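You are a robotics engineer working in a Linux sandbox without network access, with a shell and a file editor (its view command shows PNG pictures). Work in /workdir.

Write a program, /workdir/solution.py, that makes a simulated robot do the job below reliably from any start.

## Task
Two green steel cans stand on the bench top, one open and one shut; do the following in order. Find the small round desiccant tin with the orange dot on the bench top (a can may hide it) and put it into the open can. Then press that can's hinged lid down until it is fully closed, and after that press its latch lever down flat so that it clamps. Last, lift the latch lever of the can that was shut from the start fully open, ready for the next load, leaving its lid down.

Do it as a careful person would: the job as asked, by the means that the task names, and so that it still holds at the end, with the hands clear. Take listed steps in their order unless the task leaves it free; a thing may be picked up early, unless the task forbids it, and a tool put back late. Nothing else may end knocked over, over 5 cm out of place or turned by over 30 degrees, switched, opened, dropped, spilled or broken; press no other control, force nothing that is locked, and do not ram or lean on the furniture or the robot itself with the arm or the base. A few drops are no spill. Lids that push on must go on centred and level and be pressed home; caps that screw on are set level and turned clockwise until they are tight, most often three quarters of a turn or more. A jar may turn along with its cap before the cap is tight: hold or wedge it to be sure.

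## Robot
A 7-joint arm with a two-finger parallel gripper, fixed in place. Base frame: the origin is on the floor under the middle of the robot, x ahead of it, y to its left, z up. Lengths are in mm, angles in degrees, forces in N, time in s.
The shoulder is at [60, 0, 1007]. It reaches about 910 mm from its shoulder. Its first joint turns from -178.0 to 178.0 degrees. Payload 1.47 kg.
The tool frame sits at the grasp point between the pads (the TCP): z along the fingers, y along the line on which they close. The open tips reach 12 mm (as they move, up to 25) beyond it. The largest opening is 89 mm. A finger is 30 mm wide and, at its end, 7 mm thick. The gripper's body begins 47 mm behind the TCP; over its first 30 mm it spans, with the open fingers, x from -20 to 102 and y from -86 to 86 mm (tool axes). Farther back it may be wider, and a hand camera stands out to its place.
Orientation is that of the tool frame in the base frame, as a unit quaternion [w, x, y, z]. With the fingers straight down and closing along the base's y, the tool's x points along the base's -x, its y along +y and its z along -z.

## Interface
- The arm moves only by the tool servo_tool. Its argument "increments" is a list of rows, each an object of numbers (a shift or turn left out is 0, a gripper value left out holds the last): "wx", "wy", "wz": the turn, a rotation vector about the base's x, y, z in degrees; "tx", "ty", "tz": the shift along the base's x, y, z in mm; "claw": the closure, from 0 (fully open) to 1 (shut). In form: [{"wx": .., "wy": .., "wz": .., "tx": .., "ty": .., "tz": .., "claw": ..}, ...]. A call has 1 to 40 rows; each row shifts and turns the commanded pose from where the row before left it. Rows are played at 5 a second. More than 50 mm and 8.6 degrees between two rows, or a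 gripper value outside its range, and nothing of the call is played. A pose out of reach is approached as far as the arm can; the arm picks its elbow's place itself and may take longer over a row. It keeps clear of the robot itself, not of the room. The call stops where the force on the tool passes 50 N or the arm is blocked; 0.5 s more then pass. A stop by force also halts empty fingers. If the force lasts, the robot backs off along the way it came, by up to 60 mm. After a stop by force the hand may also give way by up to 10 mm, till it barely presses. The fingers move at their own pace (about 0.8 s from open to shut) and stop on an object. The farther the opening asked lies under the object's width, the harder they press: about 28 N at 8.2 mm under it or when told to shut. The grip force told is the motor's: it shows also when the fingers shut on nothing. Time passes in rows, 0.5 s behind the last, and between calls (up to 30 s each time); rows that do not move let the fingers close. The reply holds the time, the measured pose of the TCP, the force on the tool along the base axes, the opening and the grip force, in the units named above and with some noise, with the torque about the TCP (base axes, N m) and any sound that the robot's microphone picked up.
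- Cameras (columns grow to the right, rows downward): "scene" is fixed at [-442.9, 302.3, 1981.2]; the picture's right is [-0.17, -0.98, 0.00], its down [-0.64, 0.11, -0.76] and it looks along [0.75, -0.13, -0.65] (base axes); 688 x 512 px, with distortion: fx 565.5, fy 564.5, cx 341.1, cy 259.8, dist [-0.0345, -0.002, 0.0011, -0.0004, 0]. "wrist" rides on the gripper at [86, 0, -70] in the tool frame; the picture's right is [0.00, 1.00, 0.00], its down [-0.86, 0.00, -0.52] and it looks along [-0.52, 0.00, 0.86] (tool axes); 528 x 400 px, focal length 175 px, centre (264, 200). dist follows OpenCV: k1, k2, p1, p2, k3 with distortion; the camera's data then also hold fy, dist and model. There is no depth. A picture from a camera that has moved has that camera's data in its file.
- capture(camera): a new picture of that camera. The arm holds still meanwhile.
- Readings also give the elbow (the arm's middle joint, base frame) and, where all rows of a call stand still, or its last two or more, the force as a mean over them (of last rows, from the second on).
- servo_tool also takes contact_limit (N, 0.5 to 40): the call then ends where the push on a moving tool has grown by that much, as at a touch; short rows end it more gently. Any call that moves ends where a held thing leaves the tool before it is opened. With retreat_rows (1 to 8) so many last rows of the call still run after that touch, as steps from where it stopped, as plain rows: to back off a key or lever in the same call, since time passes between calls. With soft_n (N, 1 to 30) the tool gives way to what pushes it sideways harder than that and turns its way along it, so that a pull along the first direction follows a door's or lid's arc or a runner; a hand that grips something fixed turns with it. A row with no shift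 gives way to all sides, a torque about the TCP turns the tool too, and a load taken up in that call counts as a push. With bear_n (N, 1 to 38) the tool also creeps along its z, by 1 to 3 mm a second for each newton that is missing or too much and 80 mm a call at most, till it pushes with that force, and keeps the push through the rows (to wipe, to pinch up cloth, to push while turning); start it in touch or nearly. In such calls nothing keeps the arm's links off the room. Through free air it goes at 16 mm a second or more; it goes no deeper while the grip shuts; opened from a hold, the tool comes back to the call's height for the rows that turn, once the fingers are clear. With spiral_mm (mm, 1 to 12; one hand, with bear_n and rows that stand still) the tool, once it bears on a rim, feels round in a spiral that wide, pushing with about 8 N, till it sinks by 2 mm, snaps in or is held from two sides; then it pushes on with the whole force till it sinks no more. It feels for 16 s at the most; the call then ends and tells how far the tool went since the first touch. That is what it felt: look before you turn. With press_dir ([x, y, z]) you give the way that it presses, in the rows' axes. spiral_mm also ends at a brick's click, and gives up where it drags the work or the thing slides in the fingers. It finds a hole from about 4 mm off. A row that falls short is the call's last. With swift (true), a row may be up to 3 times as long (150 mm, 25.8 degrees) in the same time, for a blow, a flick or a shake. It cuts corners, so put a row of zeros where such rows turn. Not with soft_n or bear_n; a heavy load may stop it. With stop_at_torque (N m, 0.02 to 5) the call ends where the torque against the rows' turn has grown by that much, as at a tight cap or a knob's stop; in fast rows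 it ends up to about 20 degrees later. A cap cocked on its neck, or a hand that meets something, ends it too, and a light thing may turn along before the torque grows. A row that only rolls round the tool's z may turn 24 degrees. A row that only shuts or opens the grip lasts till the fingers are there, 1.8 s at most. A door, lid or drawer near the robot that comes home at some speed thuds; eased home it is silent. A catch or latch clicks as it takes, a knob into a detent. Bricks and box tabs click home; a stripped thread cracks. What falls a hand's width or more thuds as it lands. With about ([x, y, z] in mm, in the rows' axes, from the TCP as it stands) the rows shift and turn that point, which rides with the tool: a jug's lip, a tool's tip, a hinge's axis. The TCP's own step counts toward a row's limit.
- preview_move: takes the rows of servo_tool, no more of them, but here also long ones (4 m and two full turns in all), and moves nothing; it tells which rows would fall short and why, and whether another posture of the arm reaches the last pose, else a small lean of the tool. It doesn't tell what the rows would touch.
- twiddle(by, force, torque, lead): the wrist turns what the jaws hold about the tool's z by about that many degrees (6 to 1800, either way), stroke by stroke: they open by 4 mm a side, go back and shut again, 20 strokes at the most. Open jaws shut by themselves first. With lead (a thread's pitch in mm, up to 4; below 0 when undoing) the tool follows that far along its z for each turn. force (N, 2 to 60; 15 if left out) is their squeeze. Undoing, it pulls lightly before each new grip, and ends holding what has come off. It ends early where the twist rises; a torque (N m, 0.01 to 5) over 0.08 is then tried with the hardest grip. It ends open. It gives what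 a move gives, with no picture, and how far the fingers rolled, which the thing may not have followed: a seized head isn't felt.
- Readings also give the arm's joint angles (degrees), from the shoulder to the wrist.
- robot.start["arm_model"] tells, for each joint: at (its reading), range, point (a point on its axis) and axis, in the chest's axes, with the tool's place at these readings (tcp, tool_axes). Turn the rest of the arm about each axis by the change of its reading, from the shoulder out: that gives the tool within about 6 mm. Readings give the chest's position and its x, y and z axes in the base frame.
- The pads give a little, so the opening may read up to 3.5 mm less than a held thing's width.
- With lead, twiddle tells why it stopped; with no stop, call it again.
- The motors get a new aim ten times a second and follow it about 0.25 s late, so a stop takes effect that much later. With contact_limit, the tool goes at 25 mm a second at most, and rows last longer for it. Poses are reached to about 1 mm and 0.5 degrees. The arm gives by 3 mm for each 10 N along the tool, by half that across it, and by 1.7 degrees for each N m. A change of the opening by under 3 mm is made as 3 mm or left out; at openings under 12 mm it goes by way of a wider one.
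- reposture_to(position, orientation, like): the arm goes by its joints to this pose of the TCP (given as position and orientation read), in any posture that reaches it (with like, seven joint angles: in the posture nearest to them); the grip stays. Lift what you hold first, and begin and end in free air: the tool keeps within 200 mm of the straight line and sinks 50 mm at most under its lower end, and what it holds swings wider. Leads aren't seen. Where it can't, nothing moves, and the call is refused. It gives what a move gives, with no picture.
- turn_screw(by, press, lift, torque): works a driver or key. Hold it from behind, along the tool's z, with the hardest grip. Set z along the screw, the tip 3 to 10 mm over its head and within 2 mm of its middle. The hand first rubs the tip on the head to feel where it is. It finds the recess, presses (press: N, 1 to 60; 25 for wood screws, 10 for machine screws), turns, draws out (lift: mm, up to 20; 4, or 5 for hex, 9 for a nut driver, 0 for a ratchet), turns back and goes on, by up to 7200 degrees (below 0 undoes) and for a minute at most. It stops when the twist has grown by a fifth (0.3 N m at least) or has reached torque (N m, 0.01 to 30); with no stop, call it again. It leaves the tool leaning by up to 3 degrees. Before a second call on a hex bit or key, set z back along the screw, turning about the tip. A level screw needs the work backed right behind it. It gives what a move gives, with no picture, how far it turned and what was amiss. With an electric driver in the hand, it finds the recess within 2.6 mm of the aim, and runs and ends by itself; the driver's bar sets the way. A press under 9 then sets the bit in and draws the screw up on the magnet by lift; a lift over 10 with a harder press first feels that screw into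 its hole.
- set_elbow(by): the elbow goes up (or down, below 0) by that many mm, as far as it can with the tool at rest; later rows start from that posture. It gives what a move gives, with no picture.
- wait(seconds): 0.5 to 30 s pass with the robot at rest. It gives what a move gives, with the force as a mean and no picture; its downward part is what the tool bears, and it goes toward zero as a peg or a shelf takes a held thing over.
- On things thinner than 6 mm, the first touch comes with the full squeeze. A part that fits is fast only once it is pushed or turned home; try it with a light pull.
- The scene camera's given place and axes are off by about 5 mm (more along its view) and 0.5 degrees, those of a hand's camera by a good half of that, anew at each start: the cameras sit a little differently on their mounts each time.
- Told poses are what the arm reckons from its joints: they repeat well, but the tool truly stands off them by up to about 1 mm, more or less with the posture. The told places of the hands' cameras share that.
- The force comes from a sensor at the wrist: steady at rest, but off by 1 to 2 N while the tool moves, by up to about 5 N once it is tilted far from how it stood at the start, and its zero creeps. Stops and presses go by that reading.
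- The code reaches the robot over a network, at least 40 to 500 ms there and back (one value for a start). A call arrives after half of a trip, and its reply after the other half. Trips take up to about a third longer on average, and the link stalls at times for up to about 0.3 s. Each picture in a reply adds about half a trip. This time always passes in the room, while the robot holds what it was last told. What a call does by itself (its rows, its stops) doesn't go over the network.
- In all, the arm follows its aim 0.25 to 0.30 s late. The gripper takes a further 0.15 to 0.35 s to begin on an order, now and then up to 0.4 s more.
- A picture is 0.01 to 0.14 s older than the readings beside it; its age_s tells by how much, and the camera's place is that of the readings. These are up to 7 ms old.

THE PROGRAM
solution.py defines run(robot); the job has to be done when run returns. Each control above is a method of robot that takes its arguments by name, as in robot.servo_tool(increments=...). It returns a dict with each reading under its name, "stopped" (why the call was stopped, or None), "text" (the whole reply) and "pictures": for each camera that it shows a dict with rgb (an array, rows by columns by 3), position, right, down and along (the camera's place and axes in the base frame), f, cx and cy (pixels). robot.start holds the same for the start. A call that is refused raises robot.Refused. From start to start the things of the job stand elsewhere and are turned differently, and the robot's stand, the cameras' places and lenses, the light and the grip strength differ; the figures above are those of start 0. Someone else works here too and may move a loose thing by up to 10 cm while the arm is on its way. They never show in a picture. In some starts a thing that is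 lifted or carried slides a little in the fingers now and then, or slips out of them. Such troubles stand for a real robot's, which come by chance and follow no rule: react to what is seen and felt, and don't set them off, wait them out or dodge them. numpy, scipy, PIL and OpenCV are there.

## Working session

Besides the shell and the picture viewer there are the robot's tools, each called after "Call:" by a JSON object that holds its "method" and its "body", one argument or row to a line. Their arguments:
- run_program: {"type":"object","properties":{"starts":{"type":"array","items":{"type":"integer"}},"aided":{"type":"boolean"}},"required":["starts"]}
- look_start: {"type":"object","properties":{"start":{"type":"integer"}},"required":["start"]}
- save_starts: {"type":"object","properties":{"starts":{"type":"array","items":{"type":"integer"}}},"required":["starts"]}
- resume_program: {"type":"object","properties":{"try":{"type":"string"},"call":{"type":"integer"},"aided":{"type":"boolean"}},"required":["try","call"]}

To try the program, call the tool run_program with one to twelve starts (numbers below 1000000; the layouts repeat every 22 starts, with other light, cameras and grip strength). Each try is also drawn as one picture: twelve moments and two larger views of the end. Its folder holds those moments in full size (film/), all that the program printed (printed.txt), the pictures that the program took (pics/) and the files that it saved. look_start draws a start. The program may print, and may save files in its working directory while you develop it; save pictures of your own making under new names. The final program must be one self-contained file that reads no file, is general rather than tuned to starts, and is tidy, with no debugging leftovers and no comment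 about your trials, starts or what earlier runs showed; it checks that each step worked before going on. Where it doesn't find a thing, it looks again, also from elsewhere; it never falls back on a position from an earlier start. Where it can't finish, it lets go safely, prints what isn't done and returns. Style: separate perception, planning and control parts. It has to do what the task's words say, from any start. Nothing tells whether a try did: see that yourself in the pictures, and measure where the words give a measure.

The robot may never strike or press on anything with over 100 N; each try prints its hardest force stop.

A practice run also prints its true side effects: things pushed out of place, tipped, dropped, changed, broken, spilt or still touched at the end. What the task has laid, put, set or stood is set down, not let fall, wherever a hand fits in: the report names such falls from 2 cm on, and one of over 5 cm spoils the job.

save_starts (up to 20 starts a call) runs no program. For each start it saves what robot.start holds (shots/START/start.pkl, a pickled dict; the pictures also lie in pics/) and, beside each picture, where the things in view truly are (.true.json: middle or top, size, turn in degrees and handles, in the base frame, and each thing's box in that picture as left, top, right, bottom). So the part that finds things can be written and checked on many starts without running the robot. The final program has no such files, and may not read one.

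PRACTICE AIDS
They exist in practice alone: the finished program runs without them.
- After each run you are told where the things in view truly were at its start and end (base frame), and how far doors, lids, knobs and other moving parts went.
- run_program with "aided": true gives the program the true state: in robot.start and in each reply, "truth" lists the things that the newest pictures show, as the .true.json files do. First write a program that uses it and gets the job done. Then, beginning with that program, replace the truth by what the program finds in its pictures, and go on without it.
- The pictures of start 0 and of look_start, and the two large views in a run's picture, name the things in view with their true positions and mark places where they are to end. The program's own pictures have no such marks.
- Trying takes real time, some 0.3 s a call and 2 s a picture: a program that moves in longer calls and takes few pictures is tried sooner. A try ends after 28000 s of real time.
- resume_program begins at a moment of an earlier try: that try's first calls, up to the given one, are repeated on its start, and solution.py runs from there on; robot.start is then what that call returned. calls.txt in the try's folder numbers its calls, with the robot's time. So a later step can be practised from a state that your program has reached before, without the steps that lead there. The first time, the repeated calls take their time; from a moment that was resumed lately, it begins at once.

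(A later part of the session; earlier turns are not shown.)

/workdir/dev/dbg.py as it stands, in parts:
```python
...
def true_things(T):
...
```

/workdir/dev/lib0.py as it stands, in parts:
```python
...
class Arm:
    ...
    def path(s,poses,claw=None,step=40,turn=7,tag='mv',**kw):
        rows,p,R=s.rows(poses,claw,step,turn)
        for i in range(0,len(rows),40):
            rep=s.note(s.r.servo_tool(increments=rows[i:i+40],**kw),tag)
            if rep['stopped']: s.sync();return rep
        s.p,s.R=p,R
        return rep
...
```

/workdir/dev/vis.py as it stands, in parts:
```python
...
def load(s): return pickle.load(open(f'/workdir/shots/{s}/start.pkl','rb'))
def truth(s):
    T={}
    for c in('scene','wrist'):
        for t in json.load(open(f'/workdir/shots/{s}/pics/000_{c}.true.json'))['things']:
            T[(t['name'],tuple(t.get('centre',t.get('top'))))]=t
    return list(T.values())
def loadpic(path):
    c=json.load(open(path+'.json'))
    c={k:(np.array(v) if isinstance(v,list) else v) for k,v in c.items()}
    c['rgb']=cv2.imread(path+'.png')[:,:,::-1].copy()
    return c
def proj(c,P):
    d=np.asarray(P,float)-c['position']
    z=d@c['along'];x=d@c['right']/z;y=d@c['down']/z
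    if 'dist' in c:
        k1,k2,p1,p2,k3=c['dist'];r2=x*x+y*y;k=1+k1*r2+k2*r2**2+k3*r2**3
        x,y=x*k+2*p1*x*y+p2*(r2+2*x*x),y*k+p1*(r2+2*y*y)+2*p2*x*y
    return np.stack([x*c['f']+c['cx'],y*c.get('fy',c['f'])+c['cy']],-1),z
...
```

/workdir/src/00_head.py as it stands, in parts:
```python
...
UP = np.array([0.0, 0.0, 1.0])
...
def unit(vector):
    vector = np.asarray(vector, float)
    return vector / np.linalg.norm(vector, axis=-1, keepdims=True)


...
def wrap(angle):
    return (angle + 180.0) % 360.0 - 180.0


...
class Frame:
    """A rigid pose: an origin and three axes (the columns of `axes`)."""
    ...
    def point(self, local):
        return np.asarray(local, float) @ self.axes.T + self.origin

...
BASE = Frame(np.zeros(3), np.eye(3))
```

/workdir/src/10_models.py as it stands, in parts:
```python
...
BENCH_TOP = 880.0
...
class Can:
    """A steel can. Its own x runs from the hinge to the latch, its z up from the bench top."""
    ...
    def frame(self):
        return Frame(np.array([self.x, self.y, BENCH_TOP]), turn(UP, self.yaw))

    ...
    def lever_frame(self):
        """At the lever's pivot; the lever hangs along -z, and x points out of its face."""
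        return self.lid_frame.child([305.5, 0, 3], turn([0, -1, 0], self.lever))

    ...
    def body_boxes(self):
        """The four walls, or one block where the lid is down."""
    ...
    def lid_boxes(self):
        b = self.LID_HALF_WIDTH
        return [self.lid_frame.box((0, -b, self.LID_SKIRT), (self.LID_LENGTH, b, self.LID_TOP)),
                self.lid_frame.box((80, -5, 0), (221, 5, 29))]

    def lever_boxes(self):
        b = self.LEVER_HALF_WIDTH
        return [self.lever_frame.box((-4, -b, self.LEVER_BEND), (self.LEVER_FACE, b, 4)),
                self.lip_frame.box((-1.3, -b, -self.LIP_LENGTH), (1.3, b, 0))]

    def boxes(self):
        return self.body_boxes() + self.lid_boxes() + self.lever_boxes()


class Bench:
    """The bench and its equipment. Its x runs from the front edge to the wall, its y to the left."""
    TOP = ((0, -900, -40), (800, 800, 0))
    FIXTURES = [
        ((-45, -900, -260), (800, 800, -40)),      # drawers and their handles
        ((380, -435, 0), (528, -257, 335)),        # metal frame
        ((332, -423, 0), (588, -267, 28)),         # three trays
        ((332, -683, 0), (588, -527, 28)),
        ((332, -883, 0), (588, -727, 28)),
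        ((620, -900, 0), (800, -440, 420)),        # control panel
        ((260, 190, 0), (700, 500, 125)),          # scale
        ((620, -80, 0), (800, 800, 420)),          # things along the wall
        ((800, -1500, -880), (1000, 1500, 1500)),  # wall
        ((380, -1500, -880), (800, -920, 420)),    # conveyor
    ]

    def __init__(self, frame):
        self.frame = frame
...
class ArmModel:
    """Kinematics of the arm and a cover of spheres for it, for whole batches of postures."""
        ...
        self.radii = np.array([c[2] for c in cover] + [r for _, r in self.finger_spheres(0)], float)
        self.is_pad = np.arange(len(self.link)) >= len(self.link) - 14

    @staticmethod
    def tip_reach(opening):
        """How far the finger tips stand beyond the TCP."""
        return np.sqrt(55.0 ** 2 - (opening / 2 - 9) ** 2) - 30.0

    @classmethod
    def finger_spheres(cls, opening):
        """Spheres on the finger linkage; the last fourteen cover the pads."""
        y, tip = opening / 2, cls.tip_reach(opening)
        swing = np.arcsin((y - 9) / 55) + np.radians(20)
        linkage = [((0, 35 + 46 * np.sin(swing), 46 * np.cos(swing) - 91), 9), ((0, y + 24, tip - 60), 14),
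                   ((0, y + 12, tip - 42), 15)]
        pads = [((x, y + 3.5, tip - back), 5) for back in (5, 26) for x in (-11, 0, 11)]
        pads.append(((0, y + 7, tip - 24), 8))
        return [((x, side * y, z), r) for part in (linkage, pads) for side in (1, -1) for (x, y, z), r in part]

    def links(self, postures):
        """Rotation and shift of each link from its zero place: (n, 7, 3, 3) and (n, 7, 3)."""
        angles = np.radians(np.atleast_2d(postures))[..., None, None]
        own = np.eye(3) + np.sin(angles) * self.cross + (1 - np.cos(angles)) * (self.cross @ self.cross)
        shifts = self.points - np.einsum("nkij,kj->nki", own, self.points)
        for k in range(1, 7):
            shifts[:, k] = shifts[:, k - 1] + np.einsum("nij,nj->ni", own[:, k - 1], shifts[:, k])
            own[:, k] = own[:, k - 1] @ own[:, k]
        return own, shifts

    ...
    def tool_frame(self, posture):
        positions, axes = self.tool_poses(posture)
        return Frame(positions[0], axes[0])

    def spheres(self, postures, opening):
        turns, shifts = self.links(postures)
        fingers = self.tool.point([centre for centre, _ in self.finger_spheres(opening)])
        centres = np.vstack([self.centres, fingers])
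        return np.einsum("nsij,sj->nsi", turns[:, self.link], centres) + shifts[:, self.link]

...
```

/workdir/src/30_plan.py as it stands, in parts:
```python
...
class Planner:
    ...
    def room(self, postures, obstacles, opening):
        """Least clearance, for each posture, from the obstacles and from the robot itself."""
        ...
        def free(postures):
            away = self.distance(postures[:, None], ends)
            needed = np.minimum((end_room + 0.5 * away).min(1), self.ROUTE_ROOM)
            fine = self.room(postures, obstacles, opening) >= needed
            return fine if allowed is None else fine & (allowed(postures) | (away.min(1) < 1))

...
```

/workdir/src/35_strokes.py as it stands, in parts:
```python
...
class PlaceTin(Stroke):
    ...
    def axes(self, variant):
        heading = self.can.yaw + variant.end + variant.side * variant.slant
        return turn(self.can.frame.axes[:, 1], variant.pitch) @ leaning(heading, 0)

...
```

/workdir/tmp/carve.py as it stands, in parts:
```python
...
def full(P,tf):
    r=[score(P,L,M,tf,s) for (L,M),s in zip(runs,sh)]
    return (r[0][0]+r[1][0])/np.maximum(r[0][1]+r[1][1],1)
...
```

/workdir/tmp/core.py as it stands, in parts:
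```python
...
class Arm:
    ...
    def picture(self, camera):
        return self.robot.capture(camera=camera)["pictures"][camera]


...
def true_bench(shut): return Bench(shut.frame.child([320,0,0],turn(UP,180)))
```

View /workdir/tmp/a.png

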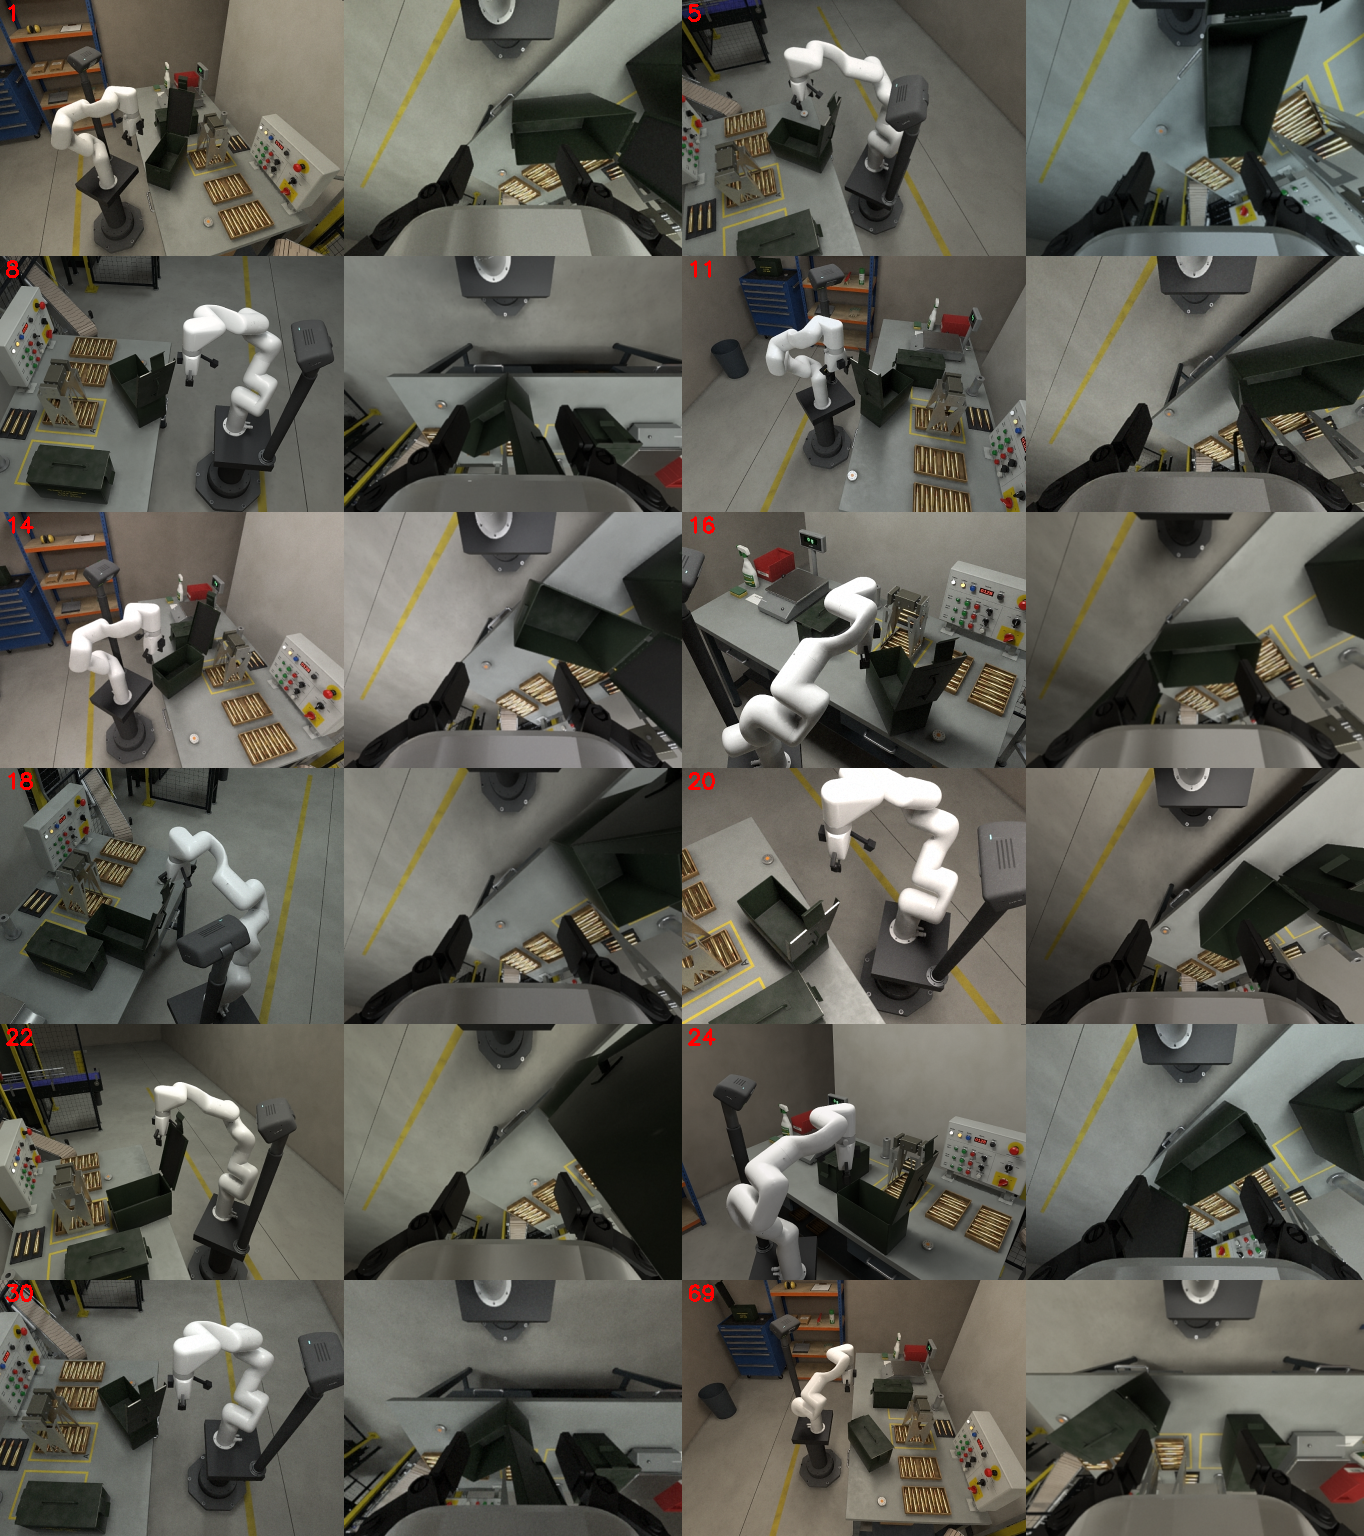

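```bash
cd /workdir && cat > src/20_view.py <<'E'
# ======================================================================================
# Perception
# ======================================================================================

def entry_depths(origins, directions, halves):
    """Where rays enter a box that is centred on the origin of their axes; infinite if they miss."""
    near, far = np.float32(0), np.float32(np.inf)
    for k in range(3):
        inverse = 1 / np.where(np.abs(directions[..., k]) < 1e-6, np.float32(1e-6), directions[..., k])
        middle, reach = -origins[..., k] * inverse, np.float32(halves[k]) * np.abs(inverse)
        near, far = np.maximum(near, middle - reach), np.minimum(far, middle + reach)
    return np.where(near < far, near, np.float32(np.inf))


def first_hits(origin, directions, boxes):
    """Distance along each ray to the nearest of the boxes."""
    depths = np.full(directions.shape[:-1], np.inf)
    for box in boxes:
        depths = np.minimum(depths, entry_depths((origin - box.centre) @ box.axes, directions @ box.axes, box.half))
    return depths


def in_sight(origin, points, boxes, tolerance=6.0):
    """Whether no box stands between a viewpoint and each of the points."""
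    distances = np.linalg.norm(points - origin, axis=-1)
    return first_hits(origin, (points - origin) / distances[..., None], boxes) > distances - tolerance


def sample(image, pixels):
    """Bilinear values of an image at an array of (column, row) places."""
    places = np.asarray(pixels, np.float32).reshape(-1, 2)[:, ::-1].T
    return ndimage.map_coordinates(image, places, order=1, mode="nearest").reshape(np.shape(pixels)[:-1])


class View:
    """One picture with its camera, and the places in it where the robot hides the room."""
    MASK_STEP = 4

    def __init__(self, name, picture, model, posture, opening):
        self.name = name
        self.told = Frame(np.array(picture["position"], float),
                          np.column_stack([unit(picture[key]) for key in ("right", "down", "along")]))
        self.camera = self.told
        self.focal = np.array([picture["f"], picture.get("fy", picture["f"])], float)
        self.centre = np.array([picture["cx"], picture["cy"]], float)
        self.distortion = np.array(picture.get("dist", np.zeros(5)), float)
        self.size = np.array(picture["rgb"].shape[1::-1])
        self.free = self._free_of_robot(model, posture, opening)
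        self.rgb = self._balanced(picture["rgb"].astype(np.float32))
        self.grey = cv2.GaussianBlur(self.rgb.mean(2), (0, 0), 0.7)

    def project(self, points, camera=None):
        """Pixels of points; those behind the camera or far off its axis come out beyond the picture."""
        local = (camera or self.camera).local(points)
        depth = np.maximum(local[..., 2], np.linalg.norm(local[..., :2], axis=-1) / 2.5 + 1e-6)
        x, y = local[..., 0] / depth, local[..., 1] / depth
        k1, k2, p1, p2, k3 = self.distortion
        r2 = x * x + y * y
        limited = np.minimum(r2, 2.0)
        scale = 1 + limited * (k1 + limited * (k2 + limited * k3))
        bent = np.stack([x * scale + 2 * p1 * x * y + p2 * (r2 + 2 * x * x),
                         y * scale + 2 * p2 * x * y + p1 * (r2 + 2 * y * y)], -1)
        return bent * self.focal + self.centre

    def rays(self, pixels):
        """Unit directions through pixels."""
        plane = ((np.asarray(pixels, float) - self.centre) / self.focal).reshape(-1, 1, 2)
        if self.distortion.any() and len(plane):
            plane = cv2.undistortPoints(plane, np.eye(3), self.distortion)
        local = np.concatenate([plane[:, 0], np.ones((len(plane), 1))], 1)
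        return unit(local @ self.camera.axes.T).reshape(np.shape(pixels)[:-1] + (3,))

    def grid(self, step):
        columns, rows = (np.arange(step / 2 - 0.5, extent, step) for extent in self.size)
        return np.stack(np.meshgrid(columns, rows), -1)

    def shows(self, pixels, border=2):
        """Whether pixels lie in the picture and clear of the robot."""
        inside = ((pixels > border) & (pixels < self.size - 1 - border)).all(-1)
        cells = np.where(inside[..., None], pixels + 0.5, 0).astype(int) // self.MASK_STEP
        return inside & self.free[cells[..., 1], cells[..., 0]]

    def _free_of_robot(self, model, posture, opening):
        rays, origin = self.rays(self.grid(self.MASK_STEP)).astype(np.float32), self.camera.origin
        offsets = model.spheres(posture, opening)[0] - origin
        distances = np.linalg.norm(offsets, axis=1)
        radii = model.radii + 2 + 0.008 * distances
        apart = distances > radii + 15
        limits = np.sqrt(distances[apart] ** 2 - radii[apart] ** 2)
        hidden = (rays @ offsets[apart].T.astype(np.float32) > limits).any(-1)
        boxes = [BASE.box(low, high) for low, high in model.STAND]
        boxes += [model.tool_frame(posture).box(low, high) for low, high in model.hand_outline(opening)]
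        hidden |= np.isfinite(first_hits(origin, rays, boxes))
        return ~ndimage.binary_dilation(hidden)

    def _balanced(self, rgb):
        """The picture scaled so that the room's light grey surfaces come out white, at 1."""
        pixels = rgb[self.MASK_STEP // 2::self.MASK_STEP, self.MASK_STEP // 2::self.MASK_STEP][self.free] + 1
        brightness = pixels.mean(1)
        level = np.percentile(brightness, 80)
        light = pixels[(brightness > 0.7 * level) & (brightness < 245)]
        tint = np.median(light / light.mean(1, keepdims=True), axis=0)
        return rgb / (tint * level).astype(np.float32)
E
python3 - <<'E'
p='/workdir/src/10_models.py';s=open(p).read()
s=s.replace('''    def links(self, postures):''','''    @classmethod
    def hand_outline(cls, opening):
        """Corner pairs, in the tool frame, of boxes round the gripper's body and fingers."""
        y, tip = opening / 2, cls.tip_reach(opening)
        finger = [((-17, y - 2, tip - 40), (17, y + 10, tip + 2)), ((-19, y - 6, tip - 64), (19, y + 30, tip - 30)),
                  ((-19, 5, -70), (19, y + 48, tip - 52))]
        mirrored = [((low[0], -high[1], low[2]), (high[0], -low[1], high[2])) for low, high in finger]
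        return [((-22, -54, -110), (36, 54, -47))] + finger + mirrored

    def links(self, postures):''')
open(p,'w').write(s)
E
cat > dev/lib.py <<'E'
import sys,time,glob,pickle;sys.path.insert(0,'/workdir/dev')
import vis
exec(''.join(open(f).read() for f in sorted(glob.glob('/workdir/src/*.py'))+['/workdir/dev/dbg.py']))
SAVED=sorted(int(p.split('/')[-1]) for p in glob.glob('/workdir/shots/*'))
def start_views(s):
    st=vis.load(s);m=ArmModel(st)
    return st,m,[View(n,st['pictures'][n],m,np.array(st['joint angles']),st['opening']) for n in('scene','wrist')]
def full_truth(s):
    T=true_things(vis.truth(s))
    if s>21:
        T0=true_things(vis.truth(s%22));T={**T0,**T}
    return T
E
cat > tmp/m1.py <<'E'
exec(open('/workdir/dev/lib.py').read())
ims=[]
for s in [1,16,20,22]:
    t=time.time();st,m,V=start_views(s);print(time.time()-t);row=[]
    for v in V:
        im=np.clip(v.rgb*190,0,255).astype(np.uint8)[:,:,::-1].copy();f=cv2.resize(v.free.astype(np.uint8),tuple(v.size),interpolation=cv2.INTER_NEAREST)
        im[f==0,2]=np.minimum(im[f==0,2].astype(int)+70,255);row.append(cv2.resize(im,(int(400*v.size[0]/v.size[1]),400)))
    ims.append(np.hstack(row))
cv2.imwrite('tmp/a.png',np.vstack(ims))
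E
python3 tmp/m1.py
```

```text
0.052048444747924805
0.03639626502990723
0.035086870193481445
0.03453469276428223
```

View /workdir/tmp/a.png

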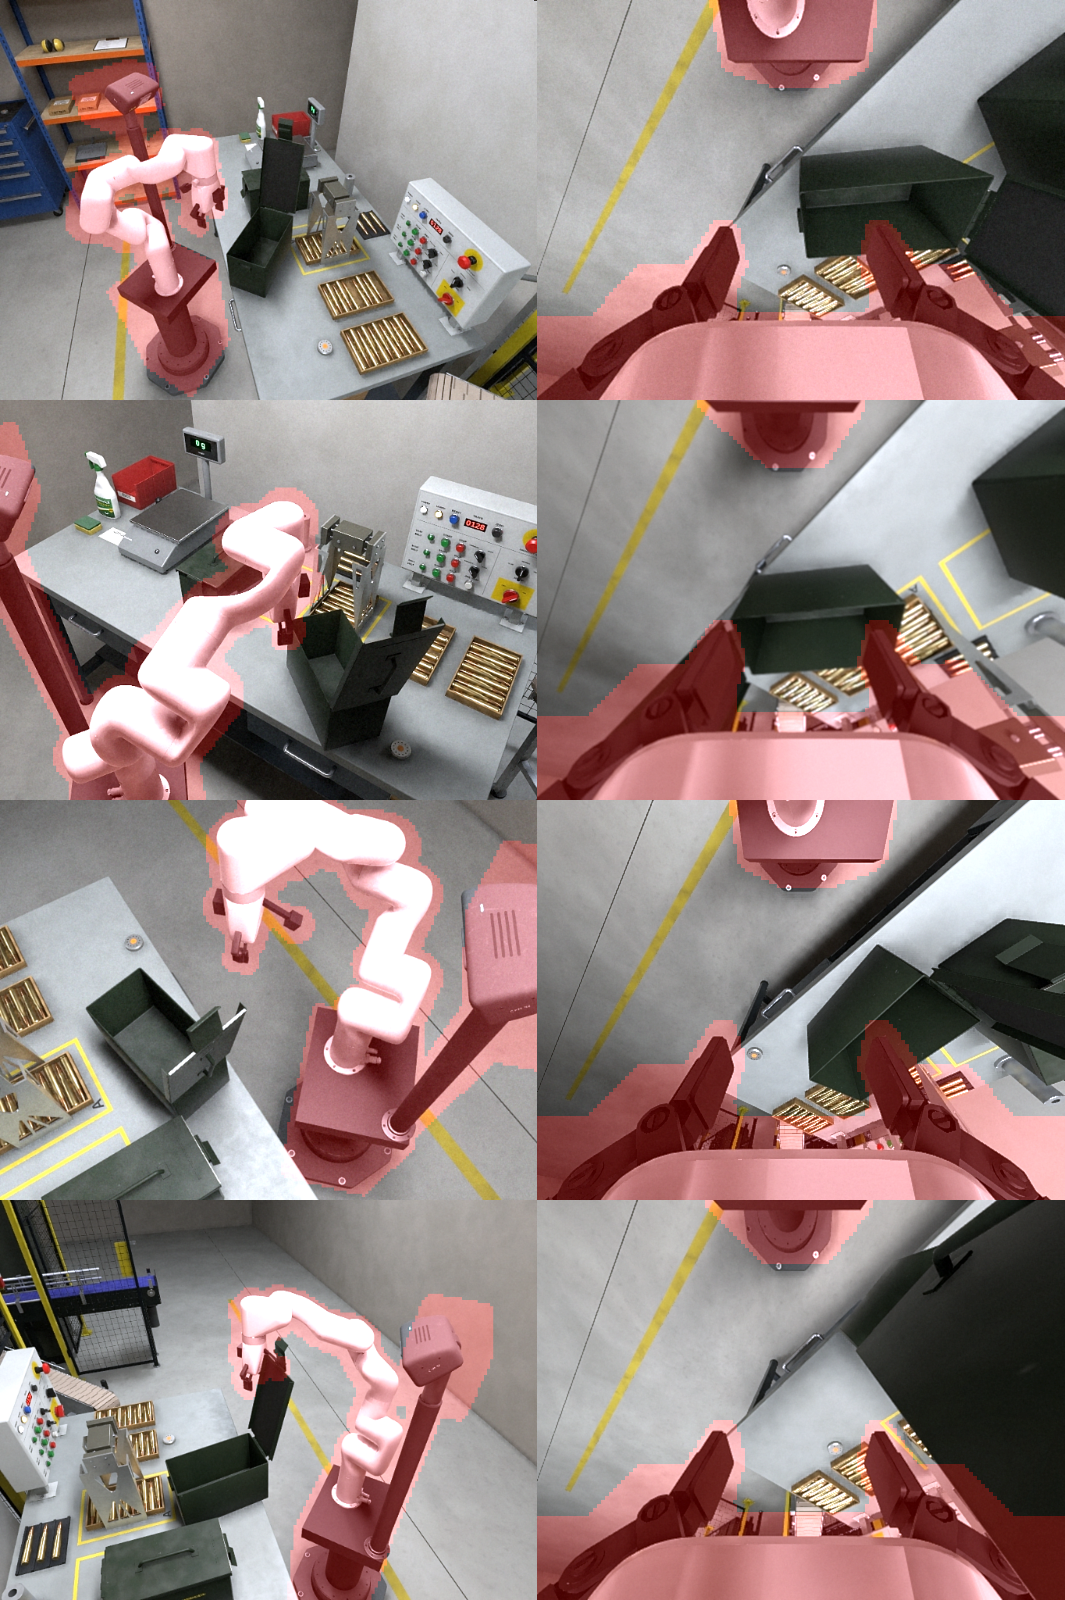

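```bash
cd /workdir && cat > tmp/m2.py <<'E'
exec(open('/workdir/dev/lib.py').read())
for run,s in(('010_start6',6),('012_start13',13)):
  T=full_truth(s);B=true_bench(T['shut']);bx=B.boxes()[2:]+T['open'].boxes()+T['shut'].boxes()
  P=B.frame.point([[60,-120,0],[250,-150,0],[100,200,0],[250,-700,0],[100,-800,0]])
  for f in sorted(glob.glob(f'runs/{run}/pics/*wrist.png')):
    c=vis.loadpic(f[:-4]);uv,z=vis.proj(c,P);ok=(z>0)&(uv>5).all(1)&(uv[:,0]<520)&(uv[:,1]<215)&in_sight(c['position'],P,bx)
    if ok.any(): print(f[-13:],[c['rgb'][int(v)-2:int(v)+3,int(u)-2:int(u)+3].mean((0,1)).round().astype(int).tolist() if o else None for (u,v),o in zip(uv,ok)],c['rgb'].mean().round())
E
python3 tmp/m2.py
cat > tmp/m3.py <<'E'
exec(open('/workdir/dev/lib.py').read())
X=[];Y=[];G=[]
def feats(v):
    r=cv2.GaussianBlur(v.rgb,(0,0),2.0);g=r.mean(2)
    green=(r[...,1]-(r[...,0]+r[...,2])/2)/(g+.05);warm=(r[...,0]-r[...,2])/(g+.05)
    rough=np.sqrt(np.maximum(cv2.GaussianBlur(v.grey**2,(0,0),2)-cv2.GaussianBlur(v.grey,(0,0),2)**2,0))/(g+.05)
    return np.stack([g,green,warm,rough],-1)
for s in SAVED:
    st,m,V=start_views(s);T=full_truth(s)
    if 'shut' not in T: print(s);continue
    for v in V:
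        px=v.grid(4);ok=v.shows(px);R=v.rays(px)
        hit=np.isfinite(first_hits(v.camera.origin,R,T['open'].boxes()+[T['open'].frame.box((-148,-78,0),(148,78,183))]+T['shut'].boxes()))
        work=np.isfinite(first_hits(v.camera.origin,R,[BASE.box((100,-500,880),(900,800,1300))]))
        e=ndimage.binary_erosion(hit,iterations=1);d=ndimage.binary_dilation(hit,iterations=1)
        F=feats(v)[2::4,2::4];k=ok&work&(e|~d);X.append(F[k]);Y.append(hit[k])
X=np.vstack(X);Y=np.concatenate(Y);np.savez('tmp/col.npz',X=X,Y=Y)
ims=[]
for j,rg in((1,(-.15,.3)),(2,(-.4,.5)),(3,(0,.5))):
    H=[np.histogram2d(X[Y==c,0],X[Y==c,j],bins=(100,100),range=((0,1.2),rg))[0] for c in(0,1)]
    im=np.stack([np.log1p(H[0]),np.log1p(H[1]),np.log1p(H[0])],-1);im=cv2.resize((im/im.max()*255).astype(np.uint8),(500,500),interpolation=cv2.INTER_NEAREST)
    for t in np.arange(0,1.2,.2): cv2.putText(im,'%.1f'%t,(0,int(t/1.2*500)+10),0,.4,(255,255,255))
    for t in np.linspace(*rg,10): cv2.putText(im,'%.2f'%t,(int((t-rg[0])/(rg[1]-rg[0])*500),495),0,.35,(255,255,255))
    ims.append(im)
cv2.imwrite('tmp/a.png',np.hstack(ims))
E
python3 tmp/m3.py
```

```text
000_wrist.png [[196, 192, 178], [167, 166, 153], None, None, None] 122.0
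003_wrist.png [[180, 177, 162], None, None, None, None] 84.0
008_wrist.png [None, None, [193, 190, 176], None, None] 70.0
032_wrist.png [[157, 154, 143], None, [193, 190, 176], None, None] 117.0
036_wrist.png [[143, 141, 129], None, None, None, None] 67.0
040_wrist.png [[161, 159, 146], [165, 163, 151], None, None, None] 81.0
061_wrist.png [None, [119, 119, 108], None, None, None] 93.0
066_wrist.png [None, None, None, [188, 186, 170], [176, 174, 159]] 104.0
000_wrist.png [[164, 158, 139], [112, 108, 94], None, None, None] 95.0
005_wrist.png [None, None, None, [131, 127, 112], None] 101.0
064_wrist.png [None, None, None, [133, 128, 113], None] 84.0
089_wrist.png [None, None, None, [125, 122, 107], None] 74.0
092_wrist.png [None, None, None, [129, 125, 110], None] 81.0
```

View /workdir/tmp/a.png

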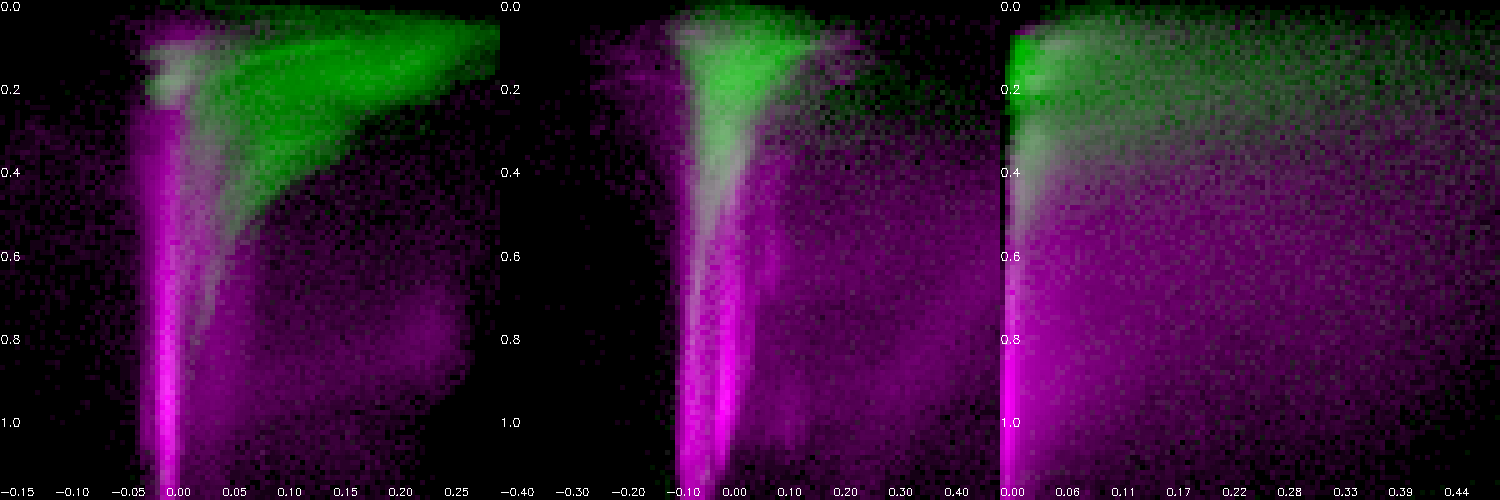

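```bash
cd /workdir && cat > tmp/m4.py <<'E'
import numpy as np
from scipy.optimize import minimize
d=np.load('tmp/col.npz');X,Y=d['X'],d['Y'];g,gr,w,ro=X.T
ga=gr*(g+.05);wa=w*(g+.05)
for name,F in dict(a=[g,np.clip(ga,-.01,.03),np.abs(wa)],b=[np.clip(g,.15,1),np.clip(ga,-.01,.03),np.maximum(wa,0)],c=[np.clip(g,.18,1),np.clip(ga,0,.03),np.maximum(wa,0),np.clip(ro,0,.3)]).items():
    F=np.column_stack([g*0+1]+F);sc=F.std(0);sc[0]=1;Fn=F/sc
    def f(b):
        z=Fn@b;p=1/(1+np.exp(-z));return np.mean(np.logaddexp(0,z)-Y*z),Fn.T@(p-Y)/len(Y)
    b=minimize(f,np.zeros(F.shape[1]),jac=True,method='BFGS').x;z=Fn@b
    print(name,(b/sc).round(1),f(b)[0],'miss',(z[Y]<0).mean(),'false',(z[~Y]>0).mean())
E
python3 tmp/m4.py
```

```text
a [  1.7 -10.6 229.5 -48.3] 0.05303026814802865 miss 0.0615625067835978 false 0.009735715695325631
b [  1.9 -12.2 230.9 -42.2] 0.05227976754983191 miss 0.06096555017691623 false 0.011393872306062593
c [  3.  -13.5 253.  -42.1  -7.2] 0.047731551382583726 miss 0.040864393166474916 false 0.008370174957071664
```

```bash
cd /workdir && python3 - <<'E'
p='src/20_view.py';s=open(p).read()
s=s.replace('''    def __init__(self, name, picture, model, posture, opening):
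''','''    def __init__(self, name, picture, model, posture, opening, white=None):
        """`white` is the colour of light grey in this camera; if not given it is taken from the picture."""
''')
s=s.replace('''        self.rgb = self._balanced(picture["rgb"].astype(np.float32))
        self.grey = cv2.GaussianBlur(self.rgb.mean(2), (0, 0), 0.7)
''','''        self.white = self._light_grey(picture["rgb"]) if white is None else white
        self.rgb = (picture["rgb"] / self.white).astype(np.float32)
        self.grey = cv2.GaussianBlur(self.rgb.mean(2), (0, 0), 0.7)
        self.paint = self._paint()
''')
a=s.index("    def _balanced")
s=s[:a]+'''    def _light_grey(self, rgb):
        pixels = rgb[self.MASK_STEP // 2::self.MASK_STEP, self.MASK_STEP // 2::self.MASK_STEP][self.free] + 1.0
        brightness = pixels.mean(1)
        level = np.percentile(brightness, 80)
        light = pixels[(brightness > 0.7 * level) & (brightness <= max(level, 245))]
        return level * np.median(light / light.mean(1, keepdims=True), axis=0)

    def _paint(self):
        """How much each pixel looks like the cans' dark green paint, from -1 to 1."""
        red, green, blue = cv2.split(cv2.GaussianBlur(self.rgb, (0, 0), 1.6))
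        odds = (2.7 - 13 * np.maximum((red + green + blue) / 3, 0.18)
                + 240 * np.clip(green - (red + blue) / 2, 0, 0.03) - 42 * np.maximum(red - blue, 0))
        return np.tanh(odds / 2)


'''
open(p,'w').write(s)
p='src/10_models.py';s=open(p).read()
s=s.replace('''    def boxes(self):
        return self.body_boxes() + self.lid_boxes() + self.lever_boxes()
''','''    def boxes(self):
        return self.body_boxes() + self.lid_boxes() + self.lever_boxes()

    def outline_boxes(self):
        """What makes the can's outline in a picture: the body as a block, the lid, its skirts, the lever."""
        b, lid = self.LID_HALF_WIDTH, self.lid_frame
        return replace(self, lid=0).body_boxes() + [
            lid.box((0, -b, self.LID_TOP - 4), (self.LID_LENGTH, b, self.LID_TOP)),
            lid.box((0, -b, self.LID_SKIRT), (self.LID_LENGTH, 2 - b, self.LID_TOP)),
            lid.box((0, b - 2, self.LID_SKIRT), (self.LID_LENGTH, b, self.LID_TOP)),
            self.lever_frame.box((4, -self.LEVER_HALF_WIDTH, self.LEVER_BEND),
                                 (self.LEVER_FACE, self.LEVER_HALF_WIDTH, 1)),
            self.lever_boxes()[1]]

    @property
    def place(self):
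        return np.array([self.x, self.y, self.yaw])

    def moved_to(self, place):
        return replace(self, x=float(place[0]), y=float(place[1]), yaw=float(wrap(place[2])))
''')
open(p,'w').write(s)
E
cat > src/22_cans.py <<'E'
class CanSearch:
    """Finds cans roughly, by how well their outlines cover the green paint in some views."""
    REGION = BASE.box((0, -750, BENCH_TOP), (1050, 950, BENCH_TOP + 560))

    def __init__(self, views):
        self.views, self.bundles, evidence = views, [], []
        self.random = np.random.default_rng(0)
        for view in views:
            step = 8 if view.name == "wrist" else view.focal[0] / 70
            pixels = view.grid(step).reshape(-1, 2)
            rays = view.rays(pixels)
            keep = view.shows(pixels) & np.isfinite(first_hits(view.camera.origin, rays, [self.REGION]))
            self.bundles.append((view.camera.origin, rays[keep].astype(np.float32)))
            paint = sample(cv2.GaussianBlur(view.paint, (0, 0), step / 3), pixels[keep])
            evidence.append(paint * (0.4 if view.name == "wrist" else 1.0))
        self.evidence = np.concatenate(evidence).astype(np.float32)

    def cover(self, can, places):
        """Which rays would meet the can at each of the places (x, y, yaw): an (n, rays) array."""
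        places = np.atleast_2d(places)
        model = can.moved_to((0, 0, 0))
        boxes = replace(model, lid=0).body_boxes()[:1] + model.lid_boxes()[:1] + model.lever_boxes()[:1]
        turns = Rotation.from_rotvec(np.radians(places[:, 2:]) * UP).as_matrix()
        spin = turns[:1] if np.ptp(places[:, 2]) == 0 else turns
        parts = []
        for origin, rays in self.bundles:
            local = np.einsum("ni,nij->nj", origin - np.c_[places[:, :2], np.zeros(len(places))], turns)
            hit = np.zeros((len(places), len(rays)), bool)
            for box in boxes:
                start = ((local - box.centre) @ box.axes).astype(np.float32)[:, None]
                hit |= np.isfinite(entry_depths(start, rays @ (spin @ box.axes).astype(np.float32), box.half))
            parts.append(hit)
        return np.hstack(parts)

    def left_by(self, can):
        """The evidence that a can does not account for."""
        return self.evidence * ~self.cover(can, can.place)[0]

    def polish(self, can, evidence, spread=16.0):
        """Move a can to where it covers the most evidence nearby. Returns the score and the can."""
        place = can.place
        for scale in spread * 0.65 ** np.arange(5):
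            places = place + self.random.normal(size=(40, 3)) * [scale, scale, scale / 2.5] * (np.arange(40) > 0)[:, None]
            scores = self.cover(can, places) @ evidence
            place, score = places[np.argmax(scores)], scores.max()
        return float(score), can.moved_to(place)

    def _spots(self, low, high):
        """Grid points at which no view denies that a can stands there, and one at least agrees."""
        spots = np.stack(np.meshgrid(*(np.arange(a, b, 25.0) for a, b in zip(low, high))), -1).reshape(-1, 2)
        column = np.stack([np.c_[spots, np.full(len(spots), BENCH_TOP + z)] for z in (40, 90, 140)])
        votes = []
        for view in self.views:
            pixels = view.project(column)
            shown = view.shows(pixels)
            votes.append((sample(view.paint, pixels) * shown).sum(0) / np.maximum(shown.sum(0), 1))
        return spots[(np.min(votes, 0) > -0.6) & (np.max(votes, 0) > 0.1)]

    def candidates(self, can, evidence, low=(100, -650), high=(950, 850), yaws=range(0, 360, 15), count=5):
        """The best few distinct places for a can of this shape, as (score, can)."""
        spots = self._spots(low, high)
        if not len(spots):
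            return []
        grids = [np.c_[spots, np.full(len(spots), yaw)] for yaw in yaws]
        scores = np.concatenate([self.cover(can, places) @ evidence for places in grids])
        places, chosen = np.vstack(grids), []
        while len(chosen) < count and scores.max() > 0:
            best = places[np.argmax(scores)]
            chosen.append(self.polish(can.moved_to(best), evidence))
            near = np.linalg.norm(places[:, :2] - best[:2], axis=1) < 70
            scores[near & (np.abs(wrap(places[:, 2] - best[2])) < 35)] = 0
        return sorted(chosen, key=lambda found: -found[0])

    def both(self):
        """The pair of cans that explains the views best. The second is shut, and None if not in view."""
        shut, opened = Can(0, 0, 0), Can(0, 0, 0, Can.LID_OPEN, Can.LEVER_OPEN)
        half_turn = range(0, 180, 15)
        firsts = self.candidates(opened, self.evidence)[:3] + self.candidates(shut, self.evidence, yaws=half_turn)[:1]
        pairs = []
        for score, first in firsts:
            seconds = self.candidates(shut, self.left_by(first), yaws=half_turn, count=2)
            seconds = [(s, can) for s, can in seconds if np.linalg.norm(can.place[:2] - first.place[:2]) > 170]
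            if not seconds:
                pairs.append((score, first, None))
                continue
            gain, second = seconds[0]
            score, first = self.polish(first, self.left_by(second), 8.0)
            pairs.append((score + self.cover(second, second.place)[0] @ self.evidence, first, second))
        if not pairs:
            return None, None
        self.debug = [(round(float(p[0])), p[1].lid) for p in pairs]
        return max(pairs, key=lambda pair: pair[0])[1:]


E
cat > tmp/m5.py <<'E'
exec(open('/workdir/dev/lib.py').read())
for s in SAVED[int(sys.argv[1])::2]:
    st,m,V=start_views(s);T=full_truth(s);t=time.time();S=CanSearch(V);a,b=S.both()
    def err(c,t,half=False):
        if c is None: return None
        d=c.place-t.place;d[2]=(d[2]+90)%180-90 if half else wrap(d[2]);return d.round(0)
    print(s,'%.1fs'%(time.time()-t),a.lid,err(a,T['open']),err(b,T['shut'],True),S.debug,len(S.evidence))
E
export OMP_NUM_THREADS=1; python3 tmp/m5.py 0 > tmp/o1 & python3 tmp/m5.py 1 > tmp/o2; wait; cat tmp/o1 tmp/o2 | sort -n
```

```text
0 5.9s 103.0 [-1. -2.  0.] [-2.  0.  0.] [(602, 103.0), (602, 103.0), (602, 103.0), (522, 0.0)] 5692
1 7.6s 103.0 [ 5. 19. -0.] [12. 13. -0.] [(465, 103.0), (466, 103.0), (467, 103.0), (417, 0.0)] 7310
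2 2.6s 0.0 [ -3. -15.   3.] [-2.  6.  0.] [(254, 103.0), (253, 103.0), (253, 103.0), (310, 0.0)] 4249
3 3.2s 0.0 [   6.    3. -173.] [21. 44. -4.] [(224, 103.0), (223, 103.0), (222, 103.0), (284, 0.0)] 4880
4 2.4s 103.0 [ 0. 12. -0.] [ 5. 17.  1.] [(378, 103.0), (377, 103.0), (376, 103.0), (342, 0.0)] 5244
5 2.5s 103.0 [-3.  4.  1.] [-5.  7.  0.] [(553, 103.0), (553, 103.0), (553, 103.0), (545, 0.0)] 6130
6 4.4s 0.0 [-100.  450.  -88.] [ 109. -451.  -85.] [(413, 103.0), (413, 103.0), (415, 103.0), (466, 0.0)] 7228
7 2.3s 0.0 [-61. 385.  87.] [  60. -367.  -88.] [(514, 103.0), (508, 103.0), (475, 103.0), (521, 0.0)] 4993
8 2.1s 103.0 [-7.  2.  0.] [-1.  2. -1.] [(333, 103.0), (333, 103.0), (294, 103.0), (307, 0.0)] 4590
9 6.4s 103.0 [ 3. -1.  1.] [ 3. -1.  6.] [(432, 103.0), (428, 103.0), (380, 103.0), (389, 0.0)] 7139
10 4.7s 0.0 [207. 252. -73.] [-197. -256.   71.] [(640, 103.0), (641, 103.0), (606, 103.0), (645, 0.0)] 6073
11 7.6s 103.0 [-0. 10.  1.] [-11.  19.   3.] [(514, 103.0), (382, 103.0), (379, 103.0), (463, 0.0)] 8617
12 4.2s 0.0 [0. 2. 1.] [-2. 12. -2.] [(320, 103.0), (322, 103.0), (410, 103.0), (411, 0.0)] 5462
13 6.1s 103.0 [ 7. 13.  0.] [12.  0. -2.] [(422, 103.0), (422, 103.0), (423, 103.0), (381, 0.0)] 8240
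14 6.7s 103.0 [3. 4. 1.] [4. 7. 4.] [(505, 103.0), (505, 103.0), (505, 103.0), (469, 0.0)] 8633
15 6.2s 103.0 [-4. -4. -1.] [ -4. -15.   5.] [(495, 103.0), (495, 103.0), (456, 103.0), (464, 0.0)] 7165
16 3.0s 103.0 [-1. -6. -2.] [4. 3. 1.] [(381, 103.0), (382, 103.0), (382, 103.0), (346, 0.0)] 5522
17 5.9s 103.0 [-0. 12.  0.] [ 3. 12. -3.] [(519, 103.0), (519, 103.0), (518, 103.0), (471, 0.0)] 6909
18 2.3s 103.0 [1. 5. 1.] [-0. -2. -1.] [(436, 103.0), (273, 103.0), (431, 103.0), (433, 0.0)] 4993
19 3.0s 0.0 [-5.  0. -5.] [2. 6. 1.] [(267, 103.0), (266, 103.0), (263, 103.0), (297, 0.0)] 5399
20 2.2s 103.0 [11. -2. -1.] [ 2. -3.  0.] [(399, 103.0), (318, 103.0), (313, 103.0), (396, 0.0)] 4314
21 4.5s 103.0 [-4. -1. -3.] [-17.   9.   1.] [(484, 103.0), (474, 103.0), (307, 103.0), (470, 0.0)] 6270
22 4.0s 103.0 [ 0. -9. -2.] [-3. -9.  3.] [(818, 103.0), (818, 103.0), (779, 103.0), (692, 0.0)] 6123
23 2.7s 103.0 [ 0.  1. -0.] [ 4. -1. -1.] [(570, 103.0), (569, 103.0), (522, 103.0), (547, 0.0)] 5453
24 4.6s 103.0 [ 3.  6. -1.] [3. 7. 2.] [(507, 103.0), (404, 103.0), (403, 103.0), (456, 0.0)] 5620
25 2.6s 0.0 [   4.   -4. -180.] [-2.  4.  3.] [(245, 103.0), (172, 103.0), (221, 103.0), (294, 0.0)] 5286
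26 2.1s 103.0 [15.  3.  1.] [19.  8.  0.] [(482, 103.0), (460, 103.0), (461, 103.0), (478, 0.0)] 5236
30 2.5s 103.0 [ 3. -1. -1.] [10.  2.  1.] [(457, 103.0), (461, 103.0), (517, 103.0), (484, 0.0)] 6301
32 5.2s 103.0 [-7.  7. -0.] [-12.   1.  -2.] [(694, 103.0), (640, 103.0), (451, 103.0), (632, 0.0)] 6384
47 2.7s 0.0 [ -1.  -5. 180.] [-5. -2.  3.] [(236, 103.0), (225, 103.0), (266, 103.0), (312, 0.0)] 4781
69 5.9s 0.0 [ -2.   5. 180.] [-0. 21.  4.] [(341, 103.0), (236, 103.0), (236, 103.0), (405, 0.0)] 8006
91 6.5s 0.0 [   7.   -1. -180.] [5. 9. 2.] [(363, 103.0), (359, 103.0), (353, 103.0), (453, 0.0)] 7729
```

```bash
cd /workdir && cat >> dev/lib.py <<'E'
def show(v,cans=(),k=1,paint=False,col=(0,0,255)):
    im=np.clip(v.rgb*220,0,255).astype(np.uint8)[:,:,::-1].copy();im=(255*(im/255.)**.75).astype(np.uint8)
    if paint: im=cv2.cvtColor(((v.paint+1)*127).astype(np.uint8),cv2.COLOR_GRAY2BGR)
    im=cv2.resize(im,None,fx=k,fy=k,interpolation=cv2.INTER_CUBIC)
    for c in cans:
        for b in c.outline_boxes():
            C=np.array([b.centre+b.axes@(b.half*[i,j,l]) for i in(-1,1) for j in(-1,1) for l in(-1,1)])
            for i in range(8):
                for d in(1,2,4):
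                    if not i&d:
                        for u in (v.project(np.linspace(C[i],C[i|d],30))+.5)*k:
                            if 0<=u[0]<im.shape[1] and 0<=u[1]<im.shape[0]: im[int(u[1]),int(u[0])]=col
    return im
def sheet(ims,cols,out='/workdir/tmp/a.png'):
    h=max(i.shape[0] for i in ims);w=max(i.shape[1] for i in ims)
    ims=[np.pad(i,((0,h-i.shape[0]),(0,w-i.shape[1]),(0,0))) for i in ims]
    while len(ims)%cols: ims.append(ims[0]*0)
    cv2.imwrite(out,np.vstack([np.hstack(ims[i:i+cols]) for i in range(0,len(ims),cols)]))
E
cat > tmp/m6.py <<'E'
exec(open('/workdir/dev/lib.py').read())
ims=[]
for s in (2,6,12,19):
    st,m,V=start_views(s);T=full_truth(s)
    for v in V: ims+=[show(v,[],.6 if v.name=='scene' else .77),show(v,[T['open']],.6 if v.name=='scene' else .77,True)]
sheet(ims,4)
E
python3 tmp/m6.py
```

```text
(no output)
```

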